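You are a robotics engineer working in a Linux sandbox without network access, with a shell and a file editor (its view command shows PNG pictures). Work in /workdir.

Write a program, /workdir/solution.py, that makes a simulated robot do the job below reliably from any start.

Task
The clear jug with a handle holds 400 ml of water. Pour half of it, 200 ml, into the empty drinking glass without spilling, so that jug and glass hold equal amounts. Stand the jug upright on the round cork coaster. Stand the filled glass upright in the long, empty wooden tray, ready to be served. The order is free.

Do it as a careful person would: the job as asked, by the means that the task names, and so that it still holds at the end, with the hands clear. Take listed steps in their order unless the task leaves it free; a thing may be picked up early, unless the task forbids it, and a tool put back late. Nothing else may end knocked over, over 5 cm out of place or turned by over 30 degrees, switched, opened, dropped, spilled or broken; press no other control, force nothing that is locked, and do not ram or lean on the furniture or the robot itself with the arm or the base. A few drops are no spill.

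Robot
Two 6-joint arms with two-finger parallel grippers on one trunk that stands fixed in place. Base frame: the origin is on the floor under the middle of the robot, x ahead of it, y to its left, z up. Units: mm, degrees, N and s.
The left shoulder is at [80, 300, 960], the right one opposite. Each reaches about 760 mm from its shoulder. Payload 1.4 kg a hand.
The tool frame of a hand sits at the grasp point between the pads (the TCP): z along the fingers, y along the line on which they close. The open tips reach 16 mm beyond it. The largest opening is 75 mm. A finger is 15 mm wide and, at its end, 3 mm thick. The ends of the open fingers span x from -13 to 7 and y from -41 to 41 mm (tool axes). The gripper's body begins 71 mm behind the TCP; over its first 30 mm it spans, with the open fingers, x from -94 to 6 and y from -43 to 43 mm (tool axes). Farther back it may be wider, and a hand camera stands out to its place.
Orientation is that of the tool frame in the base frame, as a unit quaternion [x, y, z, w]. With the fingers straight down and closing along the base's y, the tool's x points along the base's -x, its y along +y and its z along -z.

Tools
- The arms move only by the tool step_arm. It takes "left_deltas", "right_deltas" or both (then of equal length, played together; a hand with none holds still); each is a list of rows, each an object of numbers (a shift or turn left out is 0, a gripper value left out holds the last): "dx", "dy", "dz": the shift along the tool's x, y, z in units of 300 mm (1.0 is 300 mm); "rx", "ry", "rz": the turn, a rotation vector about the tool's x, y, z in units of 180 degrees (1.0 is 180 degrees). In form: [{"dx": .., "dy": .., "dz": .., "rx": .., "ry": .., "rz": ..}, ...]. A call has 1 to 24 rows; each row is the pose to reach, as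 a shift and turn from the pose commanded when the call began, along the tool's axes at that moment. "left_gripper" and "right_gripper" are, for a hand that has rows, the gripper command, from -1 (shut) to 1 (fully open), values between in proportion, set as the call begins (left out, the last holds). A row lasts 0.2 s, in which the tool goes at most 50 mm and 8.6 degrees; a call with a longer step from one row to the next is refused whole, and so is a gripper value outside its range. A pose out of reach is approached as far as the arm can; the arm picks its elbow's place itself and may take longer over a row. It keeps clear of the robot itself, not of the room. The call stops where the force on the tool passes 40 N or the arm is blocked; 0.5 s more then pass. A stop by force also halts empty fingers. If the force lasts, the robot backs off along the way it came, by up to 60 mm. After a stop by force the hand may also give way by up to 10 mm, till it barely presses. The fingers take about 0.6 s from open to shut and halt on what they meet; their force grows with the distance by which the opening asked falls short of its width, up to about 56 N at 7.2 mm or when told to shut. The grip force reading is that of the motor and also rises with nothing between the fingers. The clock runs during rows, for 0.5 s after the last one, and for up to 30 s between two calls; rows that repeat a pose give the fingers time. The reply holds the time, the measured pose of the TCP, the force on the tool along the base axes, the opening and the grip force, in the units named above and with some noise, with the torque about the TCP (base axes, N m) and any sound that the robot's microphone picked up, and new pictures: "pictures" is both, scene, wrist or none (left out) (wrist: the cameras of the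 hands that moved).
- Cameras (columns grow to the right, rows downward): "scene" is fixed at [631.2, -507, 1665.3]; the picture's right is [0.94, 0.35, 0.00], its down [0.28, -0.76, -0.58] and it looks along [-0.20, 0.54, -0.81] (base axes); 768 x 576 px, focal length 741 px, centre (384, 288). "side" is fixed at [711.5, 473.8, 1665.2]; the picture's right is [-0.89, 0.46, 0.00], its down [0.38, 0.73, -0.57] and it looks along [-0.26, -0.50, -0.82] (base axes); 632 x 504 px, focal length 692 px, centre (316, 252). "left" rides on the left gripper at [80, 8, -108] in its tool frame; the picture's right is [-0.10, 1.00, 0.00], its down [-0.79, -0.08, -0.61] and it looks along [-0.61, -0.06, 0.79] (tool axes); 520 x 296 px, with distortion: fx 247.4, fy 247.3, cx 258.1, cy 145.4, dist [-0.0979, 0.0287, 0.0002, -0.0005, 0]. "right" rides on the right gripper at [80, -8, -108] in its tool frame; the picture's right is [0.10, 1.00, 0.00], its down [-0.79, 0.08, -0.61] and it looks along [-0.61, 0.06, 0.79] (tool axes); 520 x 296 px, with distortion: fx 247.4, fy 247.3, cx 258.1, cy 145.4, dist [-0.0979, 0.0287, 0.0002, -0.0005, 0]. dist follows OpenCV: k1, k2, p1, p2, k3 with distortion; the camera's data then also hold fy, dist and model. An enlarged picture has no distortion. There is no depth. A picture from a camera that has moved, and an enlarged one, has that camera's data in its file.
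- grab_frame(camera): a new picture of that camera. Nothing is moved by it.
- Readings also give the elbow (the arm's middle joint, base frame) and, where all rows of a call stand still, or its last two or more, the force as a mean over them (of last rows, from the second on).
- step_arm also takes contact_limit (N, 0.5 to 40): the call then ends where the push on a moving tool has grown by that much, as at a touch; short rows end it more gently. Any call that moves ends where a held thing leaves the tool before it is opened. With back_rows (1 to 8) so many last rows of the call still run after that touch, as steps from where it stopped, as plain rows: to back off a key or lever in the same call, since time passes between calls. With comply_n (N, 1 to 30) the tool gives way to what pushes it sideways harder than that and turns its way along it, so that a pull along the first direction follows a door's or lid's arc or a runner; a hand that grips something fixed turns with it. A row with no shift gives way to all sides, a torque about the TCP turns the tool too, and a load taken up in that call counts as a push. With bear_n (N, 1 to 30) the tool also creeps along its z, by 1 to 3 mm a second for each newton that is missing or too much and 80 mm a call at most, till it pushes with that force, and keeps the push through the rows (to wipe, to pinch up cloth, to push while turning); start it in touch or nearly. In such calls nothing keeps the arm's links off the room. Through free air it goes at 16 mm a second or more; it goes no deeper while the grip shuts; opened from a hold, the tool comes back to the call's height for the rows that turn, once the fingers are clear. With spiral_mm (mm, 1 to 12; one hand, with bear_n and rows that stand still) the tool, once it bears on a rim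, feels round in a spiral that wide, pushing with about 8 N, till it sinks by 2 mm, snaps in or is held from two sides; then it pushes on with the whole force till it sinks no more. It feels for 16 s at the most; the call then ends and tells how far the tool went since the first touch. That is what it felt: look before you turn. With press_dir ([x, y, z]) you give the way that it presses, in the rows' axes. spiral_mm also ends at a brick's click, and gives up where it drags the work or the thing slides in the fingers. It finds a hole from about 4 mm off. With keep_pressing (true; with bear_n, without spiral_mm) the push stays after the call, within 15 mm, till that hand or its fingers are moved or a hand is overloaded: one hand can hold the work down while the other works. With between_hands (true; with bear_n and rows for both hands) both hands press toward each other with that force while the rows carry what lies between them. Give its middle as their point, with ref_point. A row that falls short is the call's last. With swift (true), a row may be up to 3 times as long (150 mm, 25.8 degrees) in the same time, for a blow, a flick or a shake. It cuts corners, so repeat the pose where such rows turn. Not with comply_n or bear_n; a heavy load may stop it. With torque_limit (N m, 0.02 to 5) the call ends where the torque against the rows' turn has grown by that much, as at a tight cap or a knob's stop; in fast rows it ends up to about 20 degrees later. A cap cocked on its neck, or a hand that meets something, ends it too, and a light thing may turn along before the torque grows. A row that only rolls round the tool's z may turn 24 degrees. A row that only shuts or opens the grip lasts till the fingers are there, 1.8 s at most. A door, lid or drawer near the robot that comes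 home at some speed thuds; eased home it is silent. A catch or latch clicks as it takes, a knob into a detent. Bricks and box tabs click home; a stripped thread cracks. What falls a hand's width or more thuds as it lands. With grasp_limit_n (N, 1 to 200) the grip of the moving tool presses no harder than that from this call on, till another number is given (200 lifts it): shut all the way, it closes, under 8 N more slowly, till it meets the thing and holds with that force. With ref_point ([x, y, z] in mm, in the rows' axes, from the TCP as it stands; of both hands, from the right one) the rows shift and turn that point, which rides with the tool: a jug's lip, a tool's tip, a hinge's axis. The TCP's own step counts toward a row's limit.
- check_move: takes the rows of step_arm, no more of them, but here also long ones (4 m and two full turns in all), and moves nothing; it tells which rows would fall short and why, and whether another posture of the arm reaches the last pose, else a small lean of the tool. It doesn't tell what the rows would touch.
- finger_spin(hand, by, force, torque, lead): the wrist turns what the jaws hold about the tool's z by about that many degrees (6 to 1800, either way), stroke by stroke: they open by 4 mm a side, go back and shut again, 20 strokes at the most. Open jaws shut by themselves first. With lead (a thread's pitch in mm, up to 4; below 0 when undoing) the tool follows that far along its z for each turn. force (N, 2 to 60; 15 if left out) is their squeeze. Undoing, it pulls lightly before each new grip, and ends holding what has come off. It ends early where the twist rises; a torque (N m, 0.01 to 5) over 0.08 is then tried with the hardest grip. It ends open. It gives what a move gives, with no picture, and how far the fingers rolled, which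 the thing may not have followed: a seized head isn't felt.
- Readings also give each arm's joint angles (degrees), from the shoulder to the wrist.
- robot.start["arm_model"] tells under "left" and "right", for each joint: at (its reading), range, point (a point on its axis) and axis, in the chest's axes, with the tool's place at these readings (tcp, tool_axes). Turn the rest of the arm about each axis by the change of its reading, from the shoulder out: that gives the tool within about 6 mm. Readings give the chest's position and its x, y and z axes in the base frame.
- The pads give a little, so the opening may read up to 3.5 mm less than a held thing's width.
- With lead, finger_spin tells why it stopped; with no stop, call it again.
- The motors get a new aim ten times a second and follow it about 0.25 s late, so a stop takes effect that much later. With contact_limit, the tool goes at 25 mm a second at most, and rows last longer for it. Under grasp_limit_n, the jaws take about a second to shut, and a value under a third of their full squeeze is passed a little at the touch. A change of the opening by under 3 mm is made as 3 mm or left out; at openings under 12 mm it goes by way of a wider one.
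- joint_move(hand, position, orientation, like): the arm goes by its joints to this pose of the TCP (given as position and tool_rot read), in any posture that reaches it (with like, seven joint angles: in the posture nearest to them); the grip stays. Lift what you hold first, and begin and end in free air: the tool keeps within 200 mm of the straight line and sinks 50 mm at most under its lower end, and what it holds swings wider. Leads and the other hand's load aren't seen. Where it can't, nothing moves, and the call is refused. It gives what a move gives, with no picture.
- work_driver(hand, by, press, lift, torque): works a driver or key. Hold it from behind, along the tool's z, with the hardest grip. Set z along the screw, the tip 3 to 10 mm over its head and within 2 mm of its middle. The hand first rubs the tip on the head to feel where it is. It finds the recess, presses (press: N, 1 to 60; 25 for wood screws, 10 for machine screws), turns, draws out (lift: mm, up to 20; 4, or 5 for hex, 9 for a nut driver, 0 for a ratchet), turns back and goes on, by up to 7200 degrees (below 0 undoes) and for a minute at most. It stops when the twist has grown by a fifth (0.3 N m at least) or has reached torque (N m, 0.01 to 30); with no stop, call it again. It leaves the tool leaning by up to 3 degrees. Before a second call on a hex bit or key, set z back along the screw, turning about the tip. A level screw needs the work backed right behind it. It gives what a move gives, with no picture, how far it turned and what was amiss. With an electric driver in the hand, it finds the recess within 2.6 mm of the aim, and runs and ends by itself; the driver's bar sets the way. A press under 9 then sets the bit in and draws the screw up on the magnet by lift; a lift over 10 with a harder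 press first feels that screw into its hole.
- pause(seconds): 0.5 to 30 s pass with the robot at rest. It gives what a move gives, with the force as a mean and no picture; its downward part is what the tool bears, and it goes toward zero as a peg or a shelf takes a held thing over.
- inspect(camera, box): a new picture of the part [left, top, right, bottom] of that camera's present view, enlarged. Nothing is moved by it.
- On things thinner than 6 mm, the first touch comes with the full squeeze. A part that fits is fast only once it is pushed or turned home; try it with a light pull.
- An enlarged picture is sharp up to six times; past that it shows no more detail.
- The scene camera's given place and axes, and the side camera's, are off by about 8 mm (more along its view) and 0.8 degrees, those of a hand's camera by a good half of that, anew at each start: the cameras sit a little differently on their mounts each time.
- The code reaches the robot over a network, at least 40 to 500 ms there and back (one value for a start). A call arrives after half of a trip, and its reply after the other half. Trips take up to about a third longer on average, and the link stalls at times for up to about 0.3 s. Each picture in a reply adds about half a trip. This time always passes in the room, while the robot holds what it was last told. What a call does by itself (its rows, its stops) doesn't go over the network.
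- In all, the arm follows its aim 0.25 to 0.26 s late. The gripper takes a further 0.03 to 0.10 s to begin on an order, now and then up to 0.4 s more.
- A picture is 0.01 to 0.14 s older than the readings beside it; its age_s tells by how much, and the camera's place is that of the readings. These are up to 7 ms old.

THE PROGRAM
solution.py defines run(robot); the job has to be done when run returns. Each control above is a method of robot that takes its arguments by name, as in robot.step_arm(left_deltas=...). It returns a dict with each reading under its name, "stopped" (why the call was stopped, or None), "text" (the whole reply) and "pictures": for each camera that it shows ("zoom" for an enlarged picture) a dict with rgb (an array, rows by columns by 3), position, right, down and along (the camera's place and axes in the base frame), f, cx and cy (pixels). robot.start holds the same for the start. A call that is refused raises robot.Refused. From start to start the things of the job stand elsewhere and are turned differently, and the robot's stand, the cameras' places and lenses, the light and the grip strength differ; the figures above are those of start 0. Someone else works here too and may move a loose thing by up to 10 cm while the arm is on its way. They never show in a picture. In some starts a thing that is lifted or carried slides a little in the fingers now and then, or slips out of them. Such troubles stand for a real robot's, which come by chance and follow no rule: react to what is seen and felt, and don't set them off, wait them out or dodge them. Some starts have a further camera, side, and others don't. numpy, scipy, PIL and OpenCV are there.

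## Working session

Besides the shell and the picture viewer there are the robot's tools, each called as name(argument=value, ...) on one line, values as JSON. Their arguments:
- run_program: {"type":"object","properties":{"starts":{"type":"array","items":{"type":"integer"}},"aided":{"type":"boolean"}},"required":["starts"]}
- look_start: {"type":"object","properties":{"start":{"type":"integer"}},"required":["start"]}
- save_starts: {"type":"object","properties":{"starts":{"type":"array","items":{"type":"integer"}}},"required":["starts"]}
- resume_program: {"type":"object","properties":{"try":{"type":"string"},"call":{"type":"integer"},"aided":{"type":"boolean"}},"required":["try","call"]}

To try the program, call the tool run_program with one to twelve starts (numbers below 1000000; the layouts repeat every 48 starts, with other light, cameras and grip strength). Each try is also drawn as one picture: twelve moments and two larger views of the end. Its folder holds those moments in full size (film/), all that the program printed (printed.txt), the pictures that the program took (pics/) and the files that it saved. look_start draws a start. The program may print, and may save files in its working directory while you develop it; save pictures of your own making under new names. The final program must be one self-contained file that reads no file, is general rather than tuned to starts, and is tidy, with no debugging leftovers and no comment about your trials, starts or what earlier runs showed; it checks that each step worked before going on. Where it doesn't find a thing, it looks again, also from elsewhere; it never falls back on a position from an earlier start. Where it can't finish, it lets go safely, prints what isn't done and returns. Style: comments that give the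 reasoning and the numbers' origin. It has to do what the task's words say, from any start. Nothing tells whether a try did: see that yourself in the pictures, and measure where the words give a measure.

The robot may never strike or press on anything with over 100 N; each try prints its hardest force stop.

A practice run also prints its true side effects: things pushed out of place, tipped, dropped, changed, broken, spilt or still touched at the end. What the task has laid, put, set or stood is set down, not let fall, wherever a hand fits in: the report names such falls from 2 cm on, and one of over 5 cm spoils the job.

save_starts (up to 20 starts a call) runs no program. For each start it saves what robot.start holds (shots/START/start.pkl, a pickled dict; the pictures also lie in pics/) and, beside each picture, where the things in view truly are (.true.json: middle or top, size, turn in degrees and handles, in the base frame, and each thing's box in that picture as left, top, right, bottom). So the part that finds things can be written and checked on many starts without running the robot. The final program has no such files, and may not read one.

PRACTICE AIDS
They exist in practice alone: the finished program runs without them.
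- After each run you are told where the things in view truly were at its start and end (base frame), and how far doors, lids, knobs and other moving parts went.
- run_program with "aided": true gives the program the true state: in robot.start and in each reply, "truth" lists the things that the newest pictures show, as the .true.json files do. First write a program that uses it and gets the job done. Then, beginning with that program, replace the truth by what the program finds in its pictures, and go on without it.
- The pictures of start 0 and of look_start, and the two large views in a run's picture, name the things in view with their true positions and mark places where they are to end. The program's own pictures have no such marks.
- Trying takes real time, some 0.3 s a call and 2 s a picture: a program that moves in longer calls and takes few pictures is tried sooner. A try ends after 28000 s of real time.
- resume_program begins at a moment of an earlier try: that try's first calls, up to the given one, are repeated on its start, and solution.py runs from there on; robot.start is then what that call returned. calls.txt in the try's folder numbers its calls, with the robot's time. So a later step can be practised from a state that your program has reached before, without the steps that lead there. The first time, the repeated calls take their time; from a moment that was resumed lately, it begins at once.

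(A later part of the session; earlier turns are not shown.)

```bash
cd /workdir; ls; wc -l src/*; cat src/a_head.py src/b_arm.py
```

```text
__pycache__
dev
pics
runs
shots
solution.py
src
start0
view
   89 src/a_head.py
  174 src/b_arm.py
  336 src/c_plan.py
  515 src/d_sight.py
  502 src/e_job.py
 1616 total
import cv2
import numpy as np
from scipy.spatial.transform import Rotation

DESK = 750.0  # height of the desk top


class Trouble(Exception):
    """A step cannot be finished."""


# ---------------------------------------------------------------- poses
# Poses are 4 x 4 matrices, in mm and degrees. All helpers take whole arrays of them.

def shift(x, y, z):
    pose = np.zeros(np.broadcast(x, y, z).shape + (4, 4)) + np.eye(4)
    pose[..., 0, 3], pose[..., 1, 3], pose[..., 2, 3] = x, y, z
    return pose


def turn(axis, degrees):
    angle = np.radians(degrees)
    i, j = {"x": (1, 2), "y": (2, 0), "z": (0, 1)}[axis]
    pose = np.zeros(np.shape(angle) + (4, 4)) + np.eye(4)
    pose[..., i, i] = pose[..., j, j] = np.cos(angle)
    pose[..., j, i], pose[..., i, j] = np.sin(angle), -np.sin(angle)
    return pose


def rotated(vectors):
    """Turns given as rotation vectors, in degrees."""
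    pose = np.zeros(np.shape(vectors)[:-1] + (4, 4)) + np.eye(4)
    pose[..., :3, :3] = Rotation.from_rotvec(vectors, degrees=True).as_matrix()
    return pose


def rotation_of(pose):
    return Rotation.from_matrix(pose[..., :3, :3]).as_rotvec(degrees=True)


def pointing(heading, pitch):
    """Fingers along this compass heading, pitched down, closing level."""
    return turn("z", heading) @ turn("y", 90 + np.asarray(pitch))


def standing(x, y, yaw=0.0, z=DESK):
    return shift(x, y, z) @ turn("z", yaw)


def moved(pose, points):
    """Points (n, 3) carried by poses (..., 4, 4), as (..., n, 3)."""
    return np.asarray(points, float) @ np.swapaxes(pose[..., :3, :3], -1, -2) + pose[..., None, :3, 3]


def between(first, last, count=25):
    """Poses along the straight line and the shortest turn from one pose to another."""
    share = np.linspace(0, 1, count)[:, None]
    place = shift(*((1 - share) * first[:3, 3] + share * last[:3, 3]).T)
    return place @ rotated(share * rotation_of(last @ inverse(first))) @ shift(*-first[:3, 3]) @ first


def wrapped(degrees):
    return (np.asarray(degrees) + 180) % 360 - 180


def bearing(vector):
    return np.degrees(np.arctan2(vector[..., 1], vector[..., 0]))


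def distance(first, last):
    """How far apart two poses are, seen from above."""
    return np.linalg.norm((first - last)[..., :2, 3], axis=-1)


def angle_between(first, last):
    return np.linalg.norm(rotation_of(inverse(first) @ last), axis=-1)


def choices(*ranges):
    """Every combination of the ranges, as one flat array for each."""
    return [grid.ravel() for grid in np.meshgrid(*ranges, indexing="ij")]


def least(*values):
    return np.min(np.broadcast_arrays(*values), axis=0)


inverse = np.linalg.inv


# ---------------------------------------------------------------- the arms

SHUT = 2.0  # empty fingers read less than this; the thinnest wall, 2.5 mm and curved, reads over 4


class Arm:
    """One arm: its kinematics in closed form, and moves that allow for its soft joints.

    Joints here: base yaw, upper arm over level, elbow, wrist pitch, wrist yaw and roll.
    Lengths and ranges are those of robot.start["arm_model"], put into these terms.
    """
    UPPER, FORE = 264.0, 252.2
    LOW = np.array([-140, -28, -11.7, -74.2, -88, -118])
    HIGH = np.array([140, 178, 161, 101.7, 88, 118])
    BENT = 22.0  # with a straighter elbow, friction reads as a force of 40 N and stops the arm
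    STIFFNESS = np.array([80, 80, 80, 10, 10, 10])  # N m/rad, from the sag under a known load
    FRICTION = np.array([0.21, 0.67, 0.3, 0.38, 0.34, 0.29])  # degrees by which a joint stops short of its order
    # x, y, z and radius in the tool frame: fingers, body, motor, camera and its rod, wrist
    HAND = np.array([*([x, side * y, z, r] for side in (-1, 1) for x, y, z, r in
                       ((-3, 30, 4, 14), (-20, 28, -30, 27), (-20, 25, -85, 32), (-65, 22, -85, 34))),
                     [-95, 0, -135, 38], [87, 0, -117, 27], [35, 0, -135, 20], [-44, 0, -160, 48]])
    RADII = np.r_[HAND[:, 3], 52, 42, 42, 48]

    def __init__(self, robot, side):
        self.robot, self.side = robot, side
        self.sign = 1 if side == "left" else -1
        self.base = np.array([60, 300 * self.sign, 960])
        self.reading = robot.start
        self.mass, self.load_at = 0.0, np.zeros(3)  # kg, and where that weighs in the tool frame
        self.aim = self.order = self.joints(self.pose)  # wanted, and told to the motors
        self.drift = np.zeros(6)  # which way each joint went last, from -1 to 1
        self.bias = np.zeros(6)  # learnt: what the joints fall short by beyond sag and friction

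    @property
    def pose(self):
        pose = shift(*self.reading[self.side + "_position"])
        pose[:3, :3] = Rotation.from_quat(self.reading[self.side + "_tool_rot"]).as_matrix()
        return pose

    @property
    def target(self):
        return self.frames(self.aim)[-1]

    @property
    def opening(self):
        return self.reading[self.side + "_opening"]

    def frames(self, joints):
        """The frames of the six joints, then that of the tool."""
        q = np.moveaxis(joints, -1, 0)
        links = (shift(*self.base) @ turn("z", q[0]), shift(20, 0, 0) @ turn("y", -q[1]),
                 shift(self.UPPER, 0, 0) @ turn("y", q[2]), shift(self.FORE, 0, 0) @ turn("y", q[3]),
                 shift(74, 0, 0) @ turn("z", q[4]), turn("y", 90) @ turn("z", q[5]), shift(44.3, 0, 166.5))
        frames = [links[0]]
        for link in links[1:]:
            frames.append(frames[-1] @ link)
        return frames

    def joints(self, pose):
        """Joint angles for tool poses. Out of reach, the elbow comes out bent backwards."""
        wrist = moved(pose, [[-44.3, 0, -166.5]])[..., 0, :] - self.base
        yaw = bearing(wrist)
        local = turn("z", -yaw) @ pose
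        pitch = np.arctan2(-local[..., 2, 2], local[..., 0, 2])
        sideways = np.degrees(np.arcsin(np.clip(local[..., 1, 2], -1, 1)))
        rest = turn("y", -90) @ turn("z", -sideways) @ turn("y", -np.degrees(pitch)) @ local
        out = np.hypot(wrist[..., 0], wrist[..., 1]) - 20 - 74 * np.cos(pitch)
        up = wrist[..., 2] + 74 * np.sin(pitch)
        cosine = (out ** 2 + up ** 2 - self.UPPER ** 2 - self.FORE ** 2) / (2 * self.UPPER * self.FORE)
        elbow = np.arccos(np.clip(cosine, -1, 1)) - np.maximum(cosine - 1, 0) * 3
        upper = np.arctan2(up, out) + np.arctan2(self.FORE * np.sin(elbow), self.UPPER + self.FORE * np.cos(elbow))
        return np.stack([yaw, *np.degrees([upper, elbow, pitch - elbow + upper]), sideways, bearing(rest[..., 0])], -1)

    def sag(self, joints, mass, load_at):
        """What to add to the joints so that a load bends them back to where they should be."""
        frames = self.frames(joints)
        load = (frames[-1][..., :3, :3] @ load_at[..., None])[..., 0] + frames[-1][..., :3, 3]
        levers = [sign * np.cross(frame[..., :3, axis], load - frame[..., :3, 3])[..., 2]
                  for frame, axis, sign in zip(frames, (2, 1, 1, 1, 2, 2), (1, -1, 1, 1, 1, 1))]
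        return np.degrees(9.81e-3 * np.asarray(mass)[..., None] * np.stack(levers, -1) / self.STIFFNESS)

    def droop(self, joints, mass, load_at):
        """How many mm a load pulls the tool from its order."""
        ordered = self.frames(joints + self.sag(joints, mass, load_at))[-1]
        return np.linalg.norm((ordered - self.frames(joints)[-1])[..., :3, 3], axis=-1)

    def balls(self, joints):
        """Centres of the balls that stand for the hand and forearm; their radii are RADII."""
        frames = self.frames(joints)
        forearm = moved(frames[2], [[x, 0, 0] for x in (0, 85, 170, self.FORE)])
        return np.concatenate([moved(frames[-1], self.HAND[:, :3]), forearm], -2)

    def margin(self, joints):
        """Degrees left to the nearest joint end. A nearly straight elbow counts as an end."""
        return np.minimum(np.minimum(joints - self.LOW, self.HIGH - joints).min(-1), 1.25 * (joints[..., 2] - self.BENT) + 5)

    def follow(self, path, pace=30.0, mass=None, learn=True):
        """Goes along joint angles, by at most pace mm a row, while the load changes to mass."""
        mass = self.mass if mass is None else mass
        masses = np.linspace(self.mass, mass, len(path)) if np.isscalar(mass) else mass
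        if self.mass and self.margin(path).min() < -8:
            raise Trouble(f"the {self.side} arm can't follow with its load")
        allowance = self.sag(path, masses, self.load_at)
        for k, move in enumerate(np.diff([self.joints(self.pose), *path], axis=0)):
            self.drift = np.clip(self.drift + move / (1.2 * self.FRICTION), -1, 1)
            allowance[k] += self.FRICTION * self.drift
        orders = path + allowance + self.bias
        orders[:, 1:4] += (self.BENT - orders[:, 2:3]).clip(0) * [0.49, 1, -0.51]  # draws the wrist straight back
        orders = np.vstack([self.order, orders.clip(self.LOW + 1, self.HIGH - 1)])
        poses = self.frames(orders)[-1]
        steps = inverse(poses[:-1]) @ poses[1:]
        # A row may go 50 mm or 8.6 degrees, so a degree counts as 6 mm.
        way = np.maximum(np.linalg.norm(steps[:, :3, 3], axis=1), 6 * np.linalg.norm(rotation_of(steps), axis=1))
        way = np.r_[0, np.cumsum(way + 1e-6)]
        count = int(way[-1] / pace) + 3
        speed = np.minimum(1, np.minimum(np.arange(count) + 1, count - np.arange(count)) / 3)  # eases in and out
        marks = np.cumsum(speed) / speed.sum() * way[-1]
        orders = np.stack([np.interp(marks, way, column) for column in orders.T], -1)
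        for part in np.array_split(orders, -(-count // 24)):
            # Rows that end with the tool far under its order, by some 35 mm and 3 mm for each newton, are taken
            # for blocked, and the arm then sinks with its load. Moves by the joints aren't judged so.
            if self.droop(part[-1] - allowance[-1], masses[-1], self.load_at) > 31 + 32 * masses[-1]:
                for piece in np.array_split(part, -(-len(part) // 4)):
                    self.swing(piece[-1])
                    self.check()
            else:
                steps = inverse(self.frames(self.order)[-1]) @ self.frames(part)[-1]
                rows = np.c_[steps[:, :3, 3] / 300, rotation_of(steps) / 180]
                self.step([dict(zip(("dx", "dy", "dz", "rx", "ry", "rz"), row)) for row in rows.tolist()])
                self.order = part[-1]
        self.aim, self.mass = path[-1], masses[-1]
        if learn:
            self.bias = np.clip(self.order - allowance[-1] - self.joints(self.pose), -6, 6)

    def step(self, rows, **options):
        self.reading = self.robot.step_arm(**{self.side + "_deltas": rows}, **options)
        self.check()

    def swing(self, order):
        pose = self.frames(order)[-1]
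        self.reading = self.robot.joint_move(
            hand=self.side, position=pose[:3, 3].tolist(), like=self.reading[self.side + "_joint angles"],
            orientation=Rotation.from_matrix(pose[:3, :3]).as_quat().tolist())
        self.order = order

    def check(self):
        """A stop drops the motors' order for one that isn't told, so they are then given a known one again."""
        reason = self.reading["stopped"] or "out of reach" in self.reading["text"] and "it can't get there"
        if reason:
            self.wait(0.5)
            self.mass *= self.opening > SHUT
            self.aim, self.bias, self.drift = self.joints(self.pose), np.zeros(6), np.zeros(6)
            self.swing(self.aim + self.sag(self.aim, self.mass, self.load_at))
            raise Trouble(f"the {self.side} arm stopped: {reason}")

    def straight(self, pose, **options):
        self.follow(self.joints(between(self.target, pose)), **options)

    def settle(self):
        """Takes out what the last move fell short by."""
        self.follow(self.aim[None])

    def wait(self, seconds):
        self.reading = self.robot.pause(seconds=seconds)

    def relax(self):
        """Orders the arm to where it stands, so that it doesn't spring when the fingers let go."""
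        self.mass, self.bias, self.drift = 0.0, np.zeros(6), np.zeros(6)
        self.follow(self.joints(self.pose)[None], pace=10, learn=False)

    def grip(self, opening):
        self.step([{}], **{self.side + "_gripper": opening / 37.5 - 1})
```

```bash
cd /workdir; cat src/c_plan.py
```

```text
# ---------------------------------------------------------------- planning

# What the hands keep clear of, as upright blocks with round corners in each thing's own frame:
# middle along x, half length, half width, corner radius, height. The jug's handle is on its +x side.
BLOCKS = {"jug": [(0, 0, 0, 47, 168), (50, 27, 0, 10, 158), (-40, 0, 0, 14, 168)],
          "glass": [(0, 0, 0, 40, 92)], "coaster": [(0, 0, 0, 50, 6)], "tray": [(0, 125, 65, 0, 40)]}
# The furniture, as least and greatest corners, wide enough for wherever the robot stands at the desk.
FURNITURE = np.array([[[-900, -900, 0], [1200, 900, DESK]],
                      [[-70, -445, 0], [172, 445, 858]],  # the robot's trunk, its mast and its shoulders
                      [[-90, -45, 0], [0, 45, 1700]],
                      [[10, -350, 0], [110, -250, 1070]],
                      [[10, 250, 0], [110, 350, 1070]],
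                      [[620, 165, 0], [1200, 900, 775]],  # keyboard and mouse
                      [[520, 195, 1085], [1200, 600, 1500]],  # the shade of the desk lamp, and its arm
                      [[620, -200, 1150], [1200, 460, 1500]]])


def ring(radius, z, count=12):
    angle = np.arange(count) * 2 * np.pi / count
    return np.c_[radius * np.cos(angle), radius * np.sin(angle), np.full(count, z)]


LIP = np.array([-50.0, 0, 167])  # the tip of the jug's spout
HULLS = {"jug": np.vstack([ring(44, 0), ring(46, 45), ring(42, 95), ring(38, 166), LIP, [85, 0, 110], [70, 0, 70]]),
         "glass": np.vstack([ring(37, 0), ring(40, 92)])}
WEIGHS_AT = {"jug": np.array([3, 0, 55, 1]), "glass": np.array([0, 0, 36, 1])}

# The square-on grip on the handle: one finger through the loop, the bar between the pads.
# Pouring is then a roll of the wrist. A steeper hand jams under the handle's arch, and a
# flatter one brings the hand's camera down on the desk.
HANDLE_GRIP = shift(80.5, 0, 100) @ pointing(90, 15) @ shift(0, 0, 6)

MOST_SAG = 70.0  # an arm that its load bends further than this sways, and comes to rest poorly
READY = 25.0  # a tilt at which the jug doesn't run over even if it slides in the fingers
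POURING_TILTS = np.array([READY, 38, 50, 62, 72, 84])
GOOD = 12.0  # room, in mm or degrees, that covers the arms' own errors
LIFTS = {"jug": 26, "glass": 62}  # carried no higher than clears the coaster, or the tray's wall


def comfort(room):
    """The score of so much room: steep until it is enough, gentle from there on."""
    return 3 * np.minimum(room, GOOD) + 0.3 * np.minimum(room, 2 * GOOD)


def rim_grip(name, heading, pitch, side):
    """A pinch of the wall at the rim, in the vessel's frame: both are wider than the jaws open.

    The glass is pinched shallowly, so that the finger inside stays above the water.
    """
    radius, height = {"jug": (37, 154), "glass": (38, 87)}[name]
    return turn("z", heading) @ shift(0, side * radius, height) @ pointing(0, pitch)


def pouring(glass, heading, tilt, floor, lean):
    """The jug on its way to pour toward a heading: it tips as it nears the glass.

    From 50 degrees on, well before water comes, the lip stays 11 mm short of the glass's middle,
    which leaves room for the arc of the stream, and 20 mm over its rim, unless the jug's foot
    would then be lower than floor. The jug may lean sideways about its lip; once it is tipped,
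    that does little but turn the stream.
    """
    short = 11 + 1.45 * np.maximum(50 - tilt, 0)
    angle = np.radians(tilt)
    height = np.maximum(glass[2, 3] + 112, floor + 167 * np.cos(angle) - 9 * np.sin(angle))
    return (standing(glass[0, 3], glass[1, 3], heading + 180, 0) @ shift(short, 0, height)
            @ turn("y", -tilt) @ turn("x", lean) @ shift(*-LIP))


def looking(arm, point, heading, pitch, back, up, aside):
    """Hand poses that put the hand's camera so far back from a point and over it, looking some degrees aside."""
    return (standing(point[0], point[1], heading, point[2]) @ shift(-back, 0, up) @ pointing(aside, pitch)
            @ shift(-80, -8 * arm.sign, 108))


def heading_of(vessel):
    """The yaw of a vessel that may be tipped toward its spout."""
    return bearing(vessel[..., :3, 1]) - 90


def carrying(start, ends, swing, bulge, lift, lean, count):
    """A vessel's poses from start to over ends, on a bowed line, turning by swing and coming to this lean.

    Its foot keeps at least lift over the desk.
    """
    share = np.linspace(0, 1, count)
    way = ends[..., :3, 3] - start[:3, 3]
    swing, bulge, lift = (np.asarray(value)[..., None] for value in (swing, bulge, lift + lean[2, 3]))
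    aside = bulge * np.sin(np.pi * share) / np.hypot(way[..., :1], way[..., 1:2]).clip(50)
    height = DESK + lift + (start[2, 3] - DESK - lift).clip(0) * (1 - share)
    tilts = np.outer(1 - share, rotation_of(turn("z", -heading_of(start)) @ start)) + np.outer(share, rotation_of(lean))
    return standing(start[0, 3] + share * way[..., :1] - aside * way[..., 1:2],
                    start[1, 3] + share * way[..., 1:2] + aside * way[..., :1],
                    heading_of(start) + swing * share, height) @ rotated(tilts)


class Hold:
    """A way to hold a vessel. grip is the hand's pose, as it is read, in the vessel's frame."""

    def __init__(self, arm, name, mass, grip, home, by_handle=False):
        self.arm, self.name, self.mass, self.home, self.by_handle = arm, name, mass, home, by_handle
        self.grip = self.planned = grip

    @property
    def pose(self):
        return self.arm.pose @ inverse(self.grip)

    def outside(self, hand):
        """Where the fingers are clear of the vessel: back out of the handle, or up off the rim."""
        return hand @ shift(0, 0, -60) if self.by_handle else shift(0, 0, 48) @ hand

    def leans(self):
        """Rotation vectors by which the vessel may be left leaning, from none to all that it has swivelled.

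        The hand can't always make up for a swivel between the pads: the desk may be in its way.
        """
        hanging = self.planned @ inverse(self.grip)
        axis = self.grip[:3, 1] * [1, 1, 0]
        swivel = rotation_of(turn("z", -heading_of(hanging)) @ hanging) @ axis / (axis @ axis)
        return np.outer([0, 0.25, 0.5, 0.75, 1], swivel * axis)


class Planner:
    """Rates candidate moves by the least room they leave, and picks among them."""

    def __init__(self, arms, places, shown):
        self.arms, self.places, self.shown = arms, places, shown

    def gap(self, points, radii, skip):
        """Least distance from balls to the things on the desk."""
        gap = np.full(points.shape[:-2], np.inf)
        for name, place in self.places.items():
            if name not in skip:
                local = moved(inverse(place), points)
                for middle, length, width, corner, height in BLOCKS[name]:
                    out = np.hypot((abs(local[..., 0] - middle) - length).clip(0),
                                   (abs(local[..., 1]) - width).clip(0)) - corner
                    up = local[..., 2] - height
                    distance = np.where((out > 0) & (up > 0), np.hypot(out, up), np.maximum(out, up))
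                    gap = np.minimum(gap, (distance - radii).min(-1))
        return gap

    def room(self, arm, joints, skip=(), others=None):
        """Room of a hand at these joints: to the joints' ends, the furniture, the things, the other arm.

        The robot cuts moves short that bring its arms near each other, so they stay 25 mm apart.
        """
        balls = arm.balls(joints)
        if others is None:
            others = next(other.balls(other.aim) for other in self.arms if other is not arm)
        others = others.reshape(-1, 3)
        squares = (balls ** 2).sum(-1)[..., None] + (others ** 2).sum(-1) - 2 * balls @ others.T
        apart = np.sqrt(squares.clip(0)) - Arm.RADII[:, None] - np.resize(Arm.RADII, len(others))
        boxes = [(np.linalg.norm(balls - balls.clip(*box), axis=-1) - Arm.RADII).min(-1) for box in FURNITURE]
        return least(arm.margin(joints), *boxes, self.gap(balls, Arm.RADII, skip), apart.min((-1, -2)) - 25)

    def loaded(self, hold, poses, most_sag=MOST_SAG, skip=()):
        """The same for a hand that holds a vessel at these poses, with its sag and its own room."""
        arm, joints = hold.arm, hold.arm.joints(poses @ hold.grip)
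        load = hold.mass, (inverse(hold.grip) @ WEIGHS_AT[hold.name])[..., :3]
        return least(self.room(arm, joints, (hold.name,)), arm.margin(joints + arm.sag(joints, *load)),
                     most_sag - arm.droop(joints, *load),
                     self.gap(moved(poses, HULLS[hold.name]), 0, (hold.name, "coaster", *skip)))

    def standing_room(self, hold, poses):
        """Room for taking a vessel that stands at these poses, or for leaving it there."""
        outside = self.room(hold.arm, hold.arm.joints(hold.outside(poses @ hold.grip)), (hold.name,))
        return least(outside + 4, self.loaded(hold, poses, skip=["tray"] * (hold.name == "glass")))

    def landing(self, hold, start, spots, costs, liking=None, lean=np.zeros(3)):
        """Where to stand a held vessel, and the way to over there. Gives a score, the room, the end, the way.

        liking(ends) adds to the score of end poses.
        """
        spot, swing = choices(np.arange(len(spots)), np.arange(-210, 211, 10) if hold.name == "jug" else np.arange(-100, 101, 10))
        # A leaning vessel comes down on the edge of its foot, and rocks flat as the fingers open.
        lean = shift(0, 0, HULLS[hold.name][0, 0] * np.sin(np.radians(np.linalg.norm(lean)))) @ rotated(lean)
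        ends = standing(spots[spot, 0], spots[spot, 1], heading_of(start) + swing, spots[spot, 2]) @ lean
        lifts = (LIFTS[hold.name] + 16 * hold.by_handle) + np.array([0, 26, 60])
        hovers = shift(0, 0, DESK + lifts[0] - spots[spot, 2]) @ ends
        room = np.minimum(self.standing_room(hold, ends), self.loaded(hold, hovers))
        score = comfort(room) - costs[spot] - 0.01 * abs(swing) + (liking(ends) if liking else 0)
        end, bulge, lift = choices(np.argsort(-score)[:24], (0, -70, 70), lifts)
        # In passing, more sag does no harm.
        ways = carrying(start, ends[end], swing[end], bulge, lift, lean, 9)[:, 1:]
        way = self.loaded(hold, ways, MOST_SAG + np.r_[np.full(7, 20), 0]).min(-1)
        score = score[end] + comfort(np.minimum(room[end], way)) - comfort(room[end]) - 0.03 * abs(bulge) - 0.1 * (lift - lifts[0])
        best = score.argmax()
        return (score[best], min(room[end[best]], way[best]), ends[end[best]],
                carrying(start, ends[end[best]], swing[end[best]], bulge[best], lift[best], lean, 40))

    def delivery(self, hold, liking):
        """The room, the end and the way for bringing a held vessel to its goal, or else back to where it stood."""
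        spots, costs = self.goals(hold)
        spots, costs = np.vstack([spots, hold.home[:3, 3]]), np.r_[costs, 62]
        start, plans = hold.arm.target @ inverse(hold.grip), []
        for lean in hold.leans():
            score, room, end, way = self.landing(hold, start, spots, costs, liking, lean)
            plans.append((score - 1.5 * np.linalg.norm(lean), room, end, np.vstack([between(start, way[0], 5), way])))
            if room > GOOD and score > 0:
                break
        _, room, end, way = max(plans, key=lambda plan: plan[0])
        if room < -10:
            raise Trouble(f"there is no room to stand the {hold.name}")
        return room, end, way

    def goals(self, hold):
        """The spots where a vessel is to stand, and what each costs."""
        if hold.name == "jug":
            return moved(self.places["coaster"], [[0, 0, 6]]), np.zeros(1)
        # The tray's floor is 242 x 122 mm. Its middle is best, but often beyond the reach.
        along, across = choices(np.arange(-72, 73, 12), (-12, 0, 12))
        costs = 0.08 * abs(along) + 0.3 * (abs(along) - 55).clip(0) + 0.8 * abs(across)
        return moved(self.places["tray"], np.c_[along, across, 0 * along + 4]), costs

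    def handle_liking(self, handle):
        """A score for poses of the jug: high where it can be taken by the handle, and rising toward there."""
        yaws = np.arange(0, 360, 5)
        room = self.standing_room(handle, standing(*self.places["coaster"][:2, 3], yaws, DESK + 6))

        def liking(ends):
            then = np.interp(heading_of(ends), yaws, room, period=360)
            left_to_turn = abs(wrapped(heading_of(ends) - yaws[room.argmax()]))
            return 8 * (then > GOOD) + 0.5 * then.clip(0, 1.5 * GOOD) - 0.05 * left_to_turn
        return liking

    def pinch(self, name, mass, arms, liking=None):
        """The best pinch at the rim for bringing a vessel to its goal."""
        place, plans = self.places[name], []
        # On the jug the pinch, 90 degrees round from the hand's heading, keeps 45 from spout and handle.
        headings = np.r_[-45:46:15, 135:226:15] if name == "jug" else np.arange(-120, 121, 10) - heading_of(place)
        pitches = (35, 40, 45, 52, 60, 70, 80) if name == "jug" else (20, 23, 26, 30, 35, 42, 50)
        for arm in arms:
            for pitch, side in zip(*choices(pitches, (-1, 1))):
                grips = rim_grip(name, headings, pitch, side)
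                start = standing(*place[:2, 3], heading_of(place), DESK + LIFTS[name])
                holds = Hold(arm, name, mass, grips, place)
                pick = np.minimum(self.standing_room(holds, place), self.loaded(holds, start) + 4)
                askew = abs(wrapped(heading_of(place) + headings - bearing(place[:3, 3] - arm.base)))
                for k in np.argsort(0.02 * askew - np.minimum(pick, 2 * GOOD))[:5 if name == "jug" else 1]:
                    if pick[k] > 0:
                        hold = Hold(arm, name, mass, grips[k], place)
                        score, room, end, _ = self.landing(hold, start, *self.goals(hold), liking)
                        score += comfort(min(pick[k], room)) - comfort(room) + 0.25 * min(pitch, 42) + 1.5 * min(pitch, pitches[2])
                        plans.append((score, min(pick[k], room), hold))
        _, room, hold = max(plans, key=lambda plan: plan[0], default=(0, 0, None))
        if room < 2:
            raise Trouble(f"there is no way to carry the {name} by its rim")
        return hold

    def pour(self, hold):
        """The heading to pour toward, the height that the jug's foot keeps, its lean, and the way there."""
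        glass, start = self.places["glass"], hold.arm.target @ inverse(hold.grip)
        heading, floor, lean = choices(np.arange(0, 360, 3), (DESK + 42, DESK + 68), hold.leans()[::2, 0])
        poses = pouring(glass, heading[:, None], POURING_TILTS, floor[:, None], lean[:, None])
        room = self.loaded(hold, poses).min(-1)
        usable = np.argsort(-room)[:90]
        raised = shift(0, 0, (floor - moved(start, HULLS["jug"])[:, 2].min()).clip(0)) @ start
        ways = np.array([between(raised[k], poses[k, 0], 9) for k in usable])
        room = np.minimum(room[usable], self.loaded(hold, ways, np.inf).min(-1) + 4)
        score = np.minimum(room, 1.5 * GOOD) + 0.05 * room - 0.1 * floor[usable] - 0.6 * abs(lean[usable])
        if room[score.argmax()] < -6:
            raise Trouble("there is no room to pour")
        k = usable[score.argmax()]
        return heading[k], floor[k], lean[k], np.vstack([between(start, raised[k], 5), between(raised[k], poses[k, 0])])

    def stage(self, hold, way):
        """The first part of a held vessel's way: some 90 mm, up to a place where the arm may rest."""
        gone = np.r_[0, np.cumsum(distance(way[1:], way[:-1]))]
        halts = (gone > 90) & (gone < gone[-1] - 40) & (self.loaded(hold, way) > 0)
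        return way[:halts.argmax() + 1] if halts.any() else way

    def pouring_lean(self, hold, heading, floor):
        """The least lean of the jug that leaves room for all of the pouring."""
        lean = hold.leans()[:, 0]
        room = self.loaded(hold, pouring(self.places["glass"], heading, POURING_TILTS, floor, lean[:, None])).min(-1)
        if room.max() < -8:
            raise Trouble("there is no room left to pour")
        return lean[(np.minimum(room, GOOD) - 0.3 * abs(lean)).argmax()]

    def watch(self, arm, hold, jugs):
        """A pose from which this hand's camera sees the glass and, aslant, the jug at these poses."""
        glass, heading = self.places["glass"], heading_of(jugs[-1])
        aslant, aside, pitch, back, up = choices(np.arange(-100, 101, 10), np.arange(-12, 13, 6), (35, 40, 45, 50),
                                                 (230, 265, 300, 340), (60, 85, 110))
        poses = looking(arm, glass[:3, 3] + [0, 0, 92], heading + aslant, pitch, back, up, aside)
        room = self.room(arm, arm.joints(poses), ("jug",), hold.arm.balls(hold.arm.joints(jugs @ hold.grip)))
        mouths, bodies = (moved(jugs, points).reshape(-1, 3) for points in (HULLS["jug"][36:49], HULLS["jug"][12:36:2]))
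        score = (np.minimum(room, 1.5 * GOOD) + 60 * self.shown(arm, poses, moved(glass, HULLS["glass"]))
                 + 50 * self.shown(arm, poses, mouths) + 15 * self.shown(arm, poses, bodies)
                 - 0.15 * abs(abs(aslant) - 45) - 0.03 * back - 15 * abs(up / back - 0.33))
        return poses[score.argmax()]

    def viewpoint(self, arm, name, heading):
        """A pose, near this heading, from which the hand's camera looks down at all of a vessel."""
        place, height = self.places[name], HULLS[name][:, 2].max()
        round_by, tipped, back, up = choices(np.arange(-90, 91, 15), np.arange(-20, 11, 5), (-30, 0, 30, 70), (0, 30, 60))
        poses = looking(arm, place[:3, 3], heading + round_by, 62 + tipped,
                        190 + 0.3 * height + back, 150 + 0.6 * height + up, 0)
        # Until a hand has looked, the fixed cameras' places may be 25 mm off, hence the wider room.
        score = (np.minimum(self.room(arm, arm.joints(poses)), 2.5 * GOOD) + 40 * self.shown(arm, poses, moved(place, HULLS[name]))
                 - 0.1 * abs(round_by) - 0.2 * abs(tipped) - 0.05 * abs(back) - 0.05 * up)
        return poses[score.argmax()]

    def parking(self, arm, eyes):
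        """A pose out to the side, in which the arm hides least of the desk from cameras at these places."""
        yaw, upper = choices((50, 75, 100, 125), (107, 80))
        joints = np.c_[arm.sign * yaw, upper, 0 * yaw + 100, upper - 45, 0 * yaw, 0 * yaw]
        frames = arm.frames(joints)
        balls = np.concatenate([arm.balls(joints), moved(frames[1], [[x, 0, 0] for x in (0, 90, 180)])], -2)
        x, y = choices(np.arange(280, 760, 40), np.arange(-280, 140, 40))
        cost = 0.0003 * yaw + 0.01 * (upper < 100) + (self.room(arm, joints) < GOOD)
        for eye in eyes:
            rays = np.c_[x, y, 0 * x + DESK + 40] - eye
            rays /= np.linalg.norm(rays, axis=1, keepdims=True)
            along = (balls - eye) @ rays.T
            aside = ((balls - eye) ** 2).sum(-1, keepdims=True) - along.clip(0) ** 2
            cost += (aside < np.r_[Arm.RADII, 50, 50, 50][:, None] ** 2).any(-2).mean(-1)
        return frames[-1][cost.argmin()]

    def route(self, arm, pose):
        """The room and the joint angles to a pose through free air, arching over or drawing back from what is in the way."""
        share = np.linspace(0, 1, 41)[:, None]
        upper, elbow, hurry = choices((-12, 0, 6, 12, 20, 30, 42), (0, 15, 30, 45), (0, -1, 1))
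        arch = np.minimum(1, 5 * np.minimum(share, 1 - share))
        routes = arm.aim + share * (arm.joints(pose) - arm.aim) + np.zeros((len(upper), 1, 1))
        routes[..., 1:3] += arch * np.c_[upper, elbow][:, None]
        # The arm may swing round before it stretches, or after.
        routes[..., :1] += hurry[:, None, None] * share * (1 - share) * (routes[0, -1, 0] - routes[0, 0, 0])
        room = self.room(arm, routes)
        # Near its ends a route has no more room than they have; in between it should have plenty.
        wanted = least(3 * GOOD, room[0, 0] + 150 * share[:, 0], room[0, -1] + 150 * (1 - share[:, 0]))
        wanted = np.minimum(wanted, np.maximum(arm.margin(routes), 0.8 * min(GOOD, room[0, 0], room[0, -1])))
        lack = (wanted - room).clip(0).max(-1)
        best = (lack + 0.05 * abs(upper) + 0.05 * elbow + abs(hurry)).argmin()
        return room[best].min() - min(0, room[0, 0]), routes[best]
```

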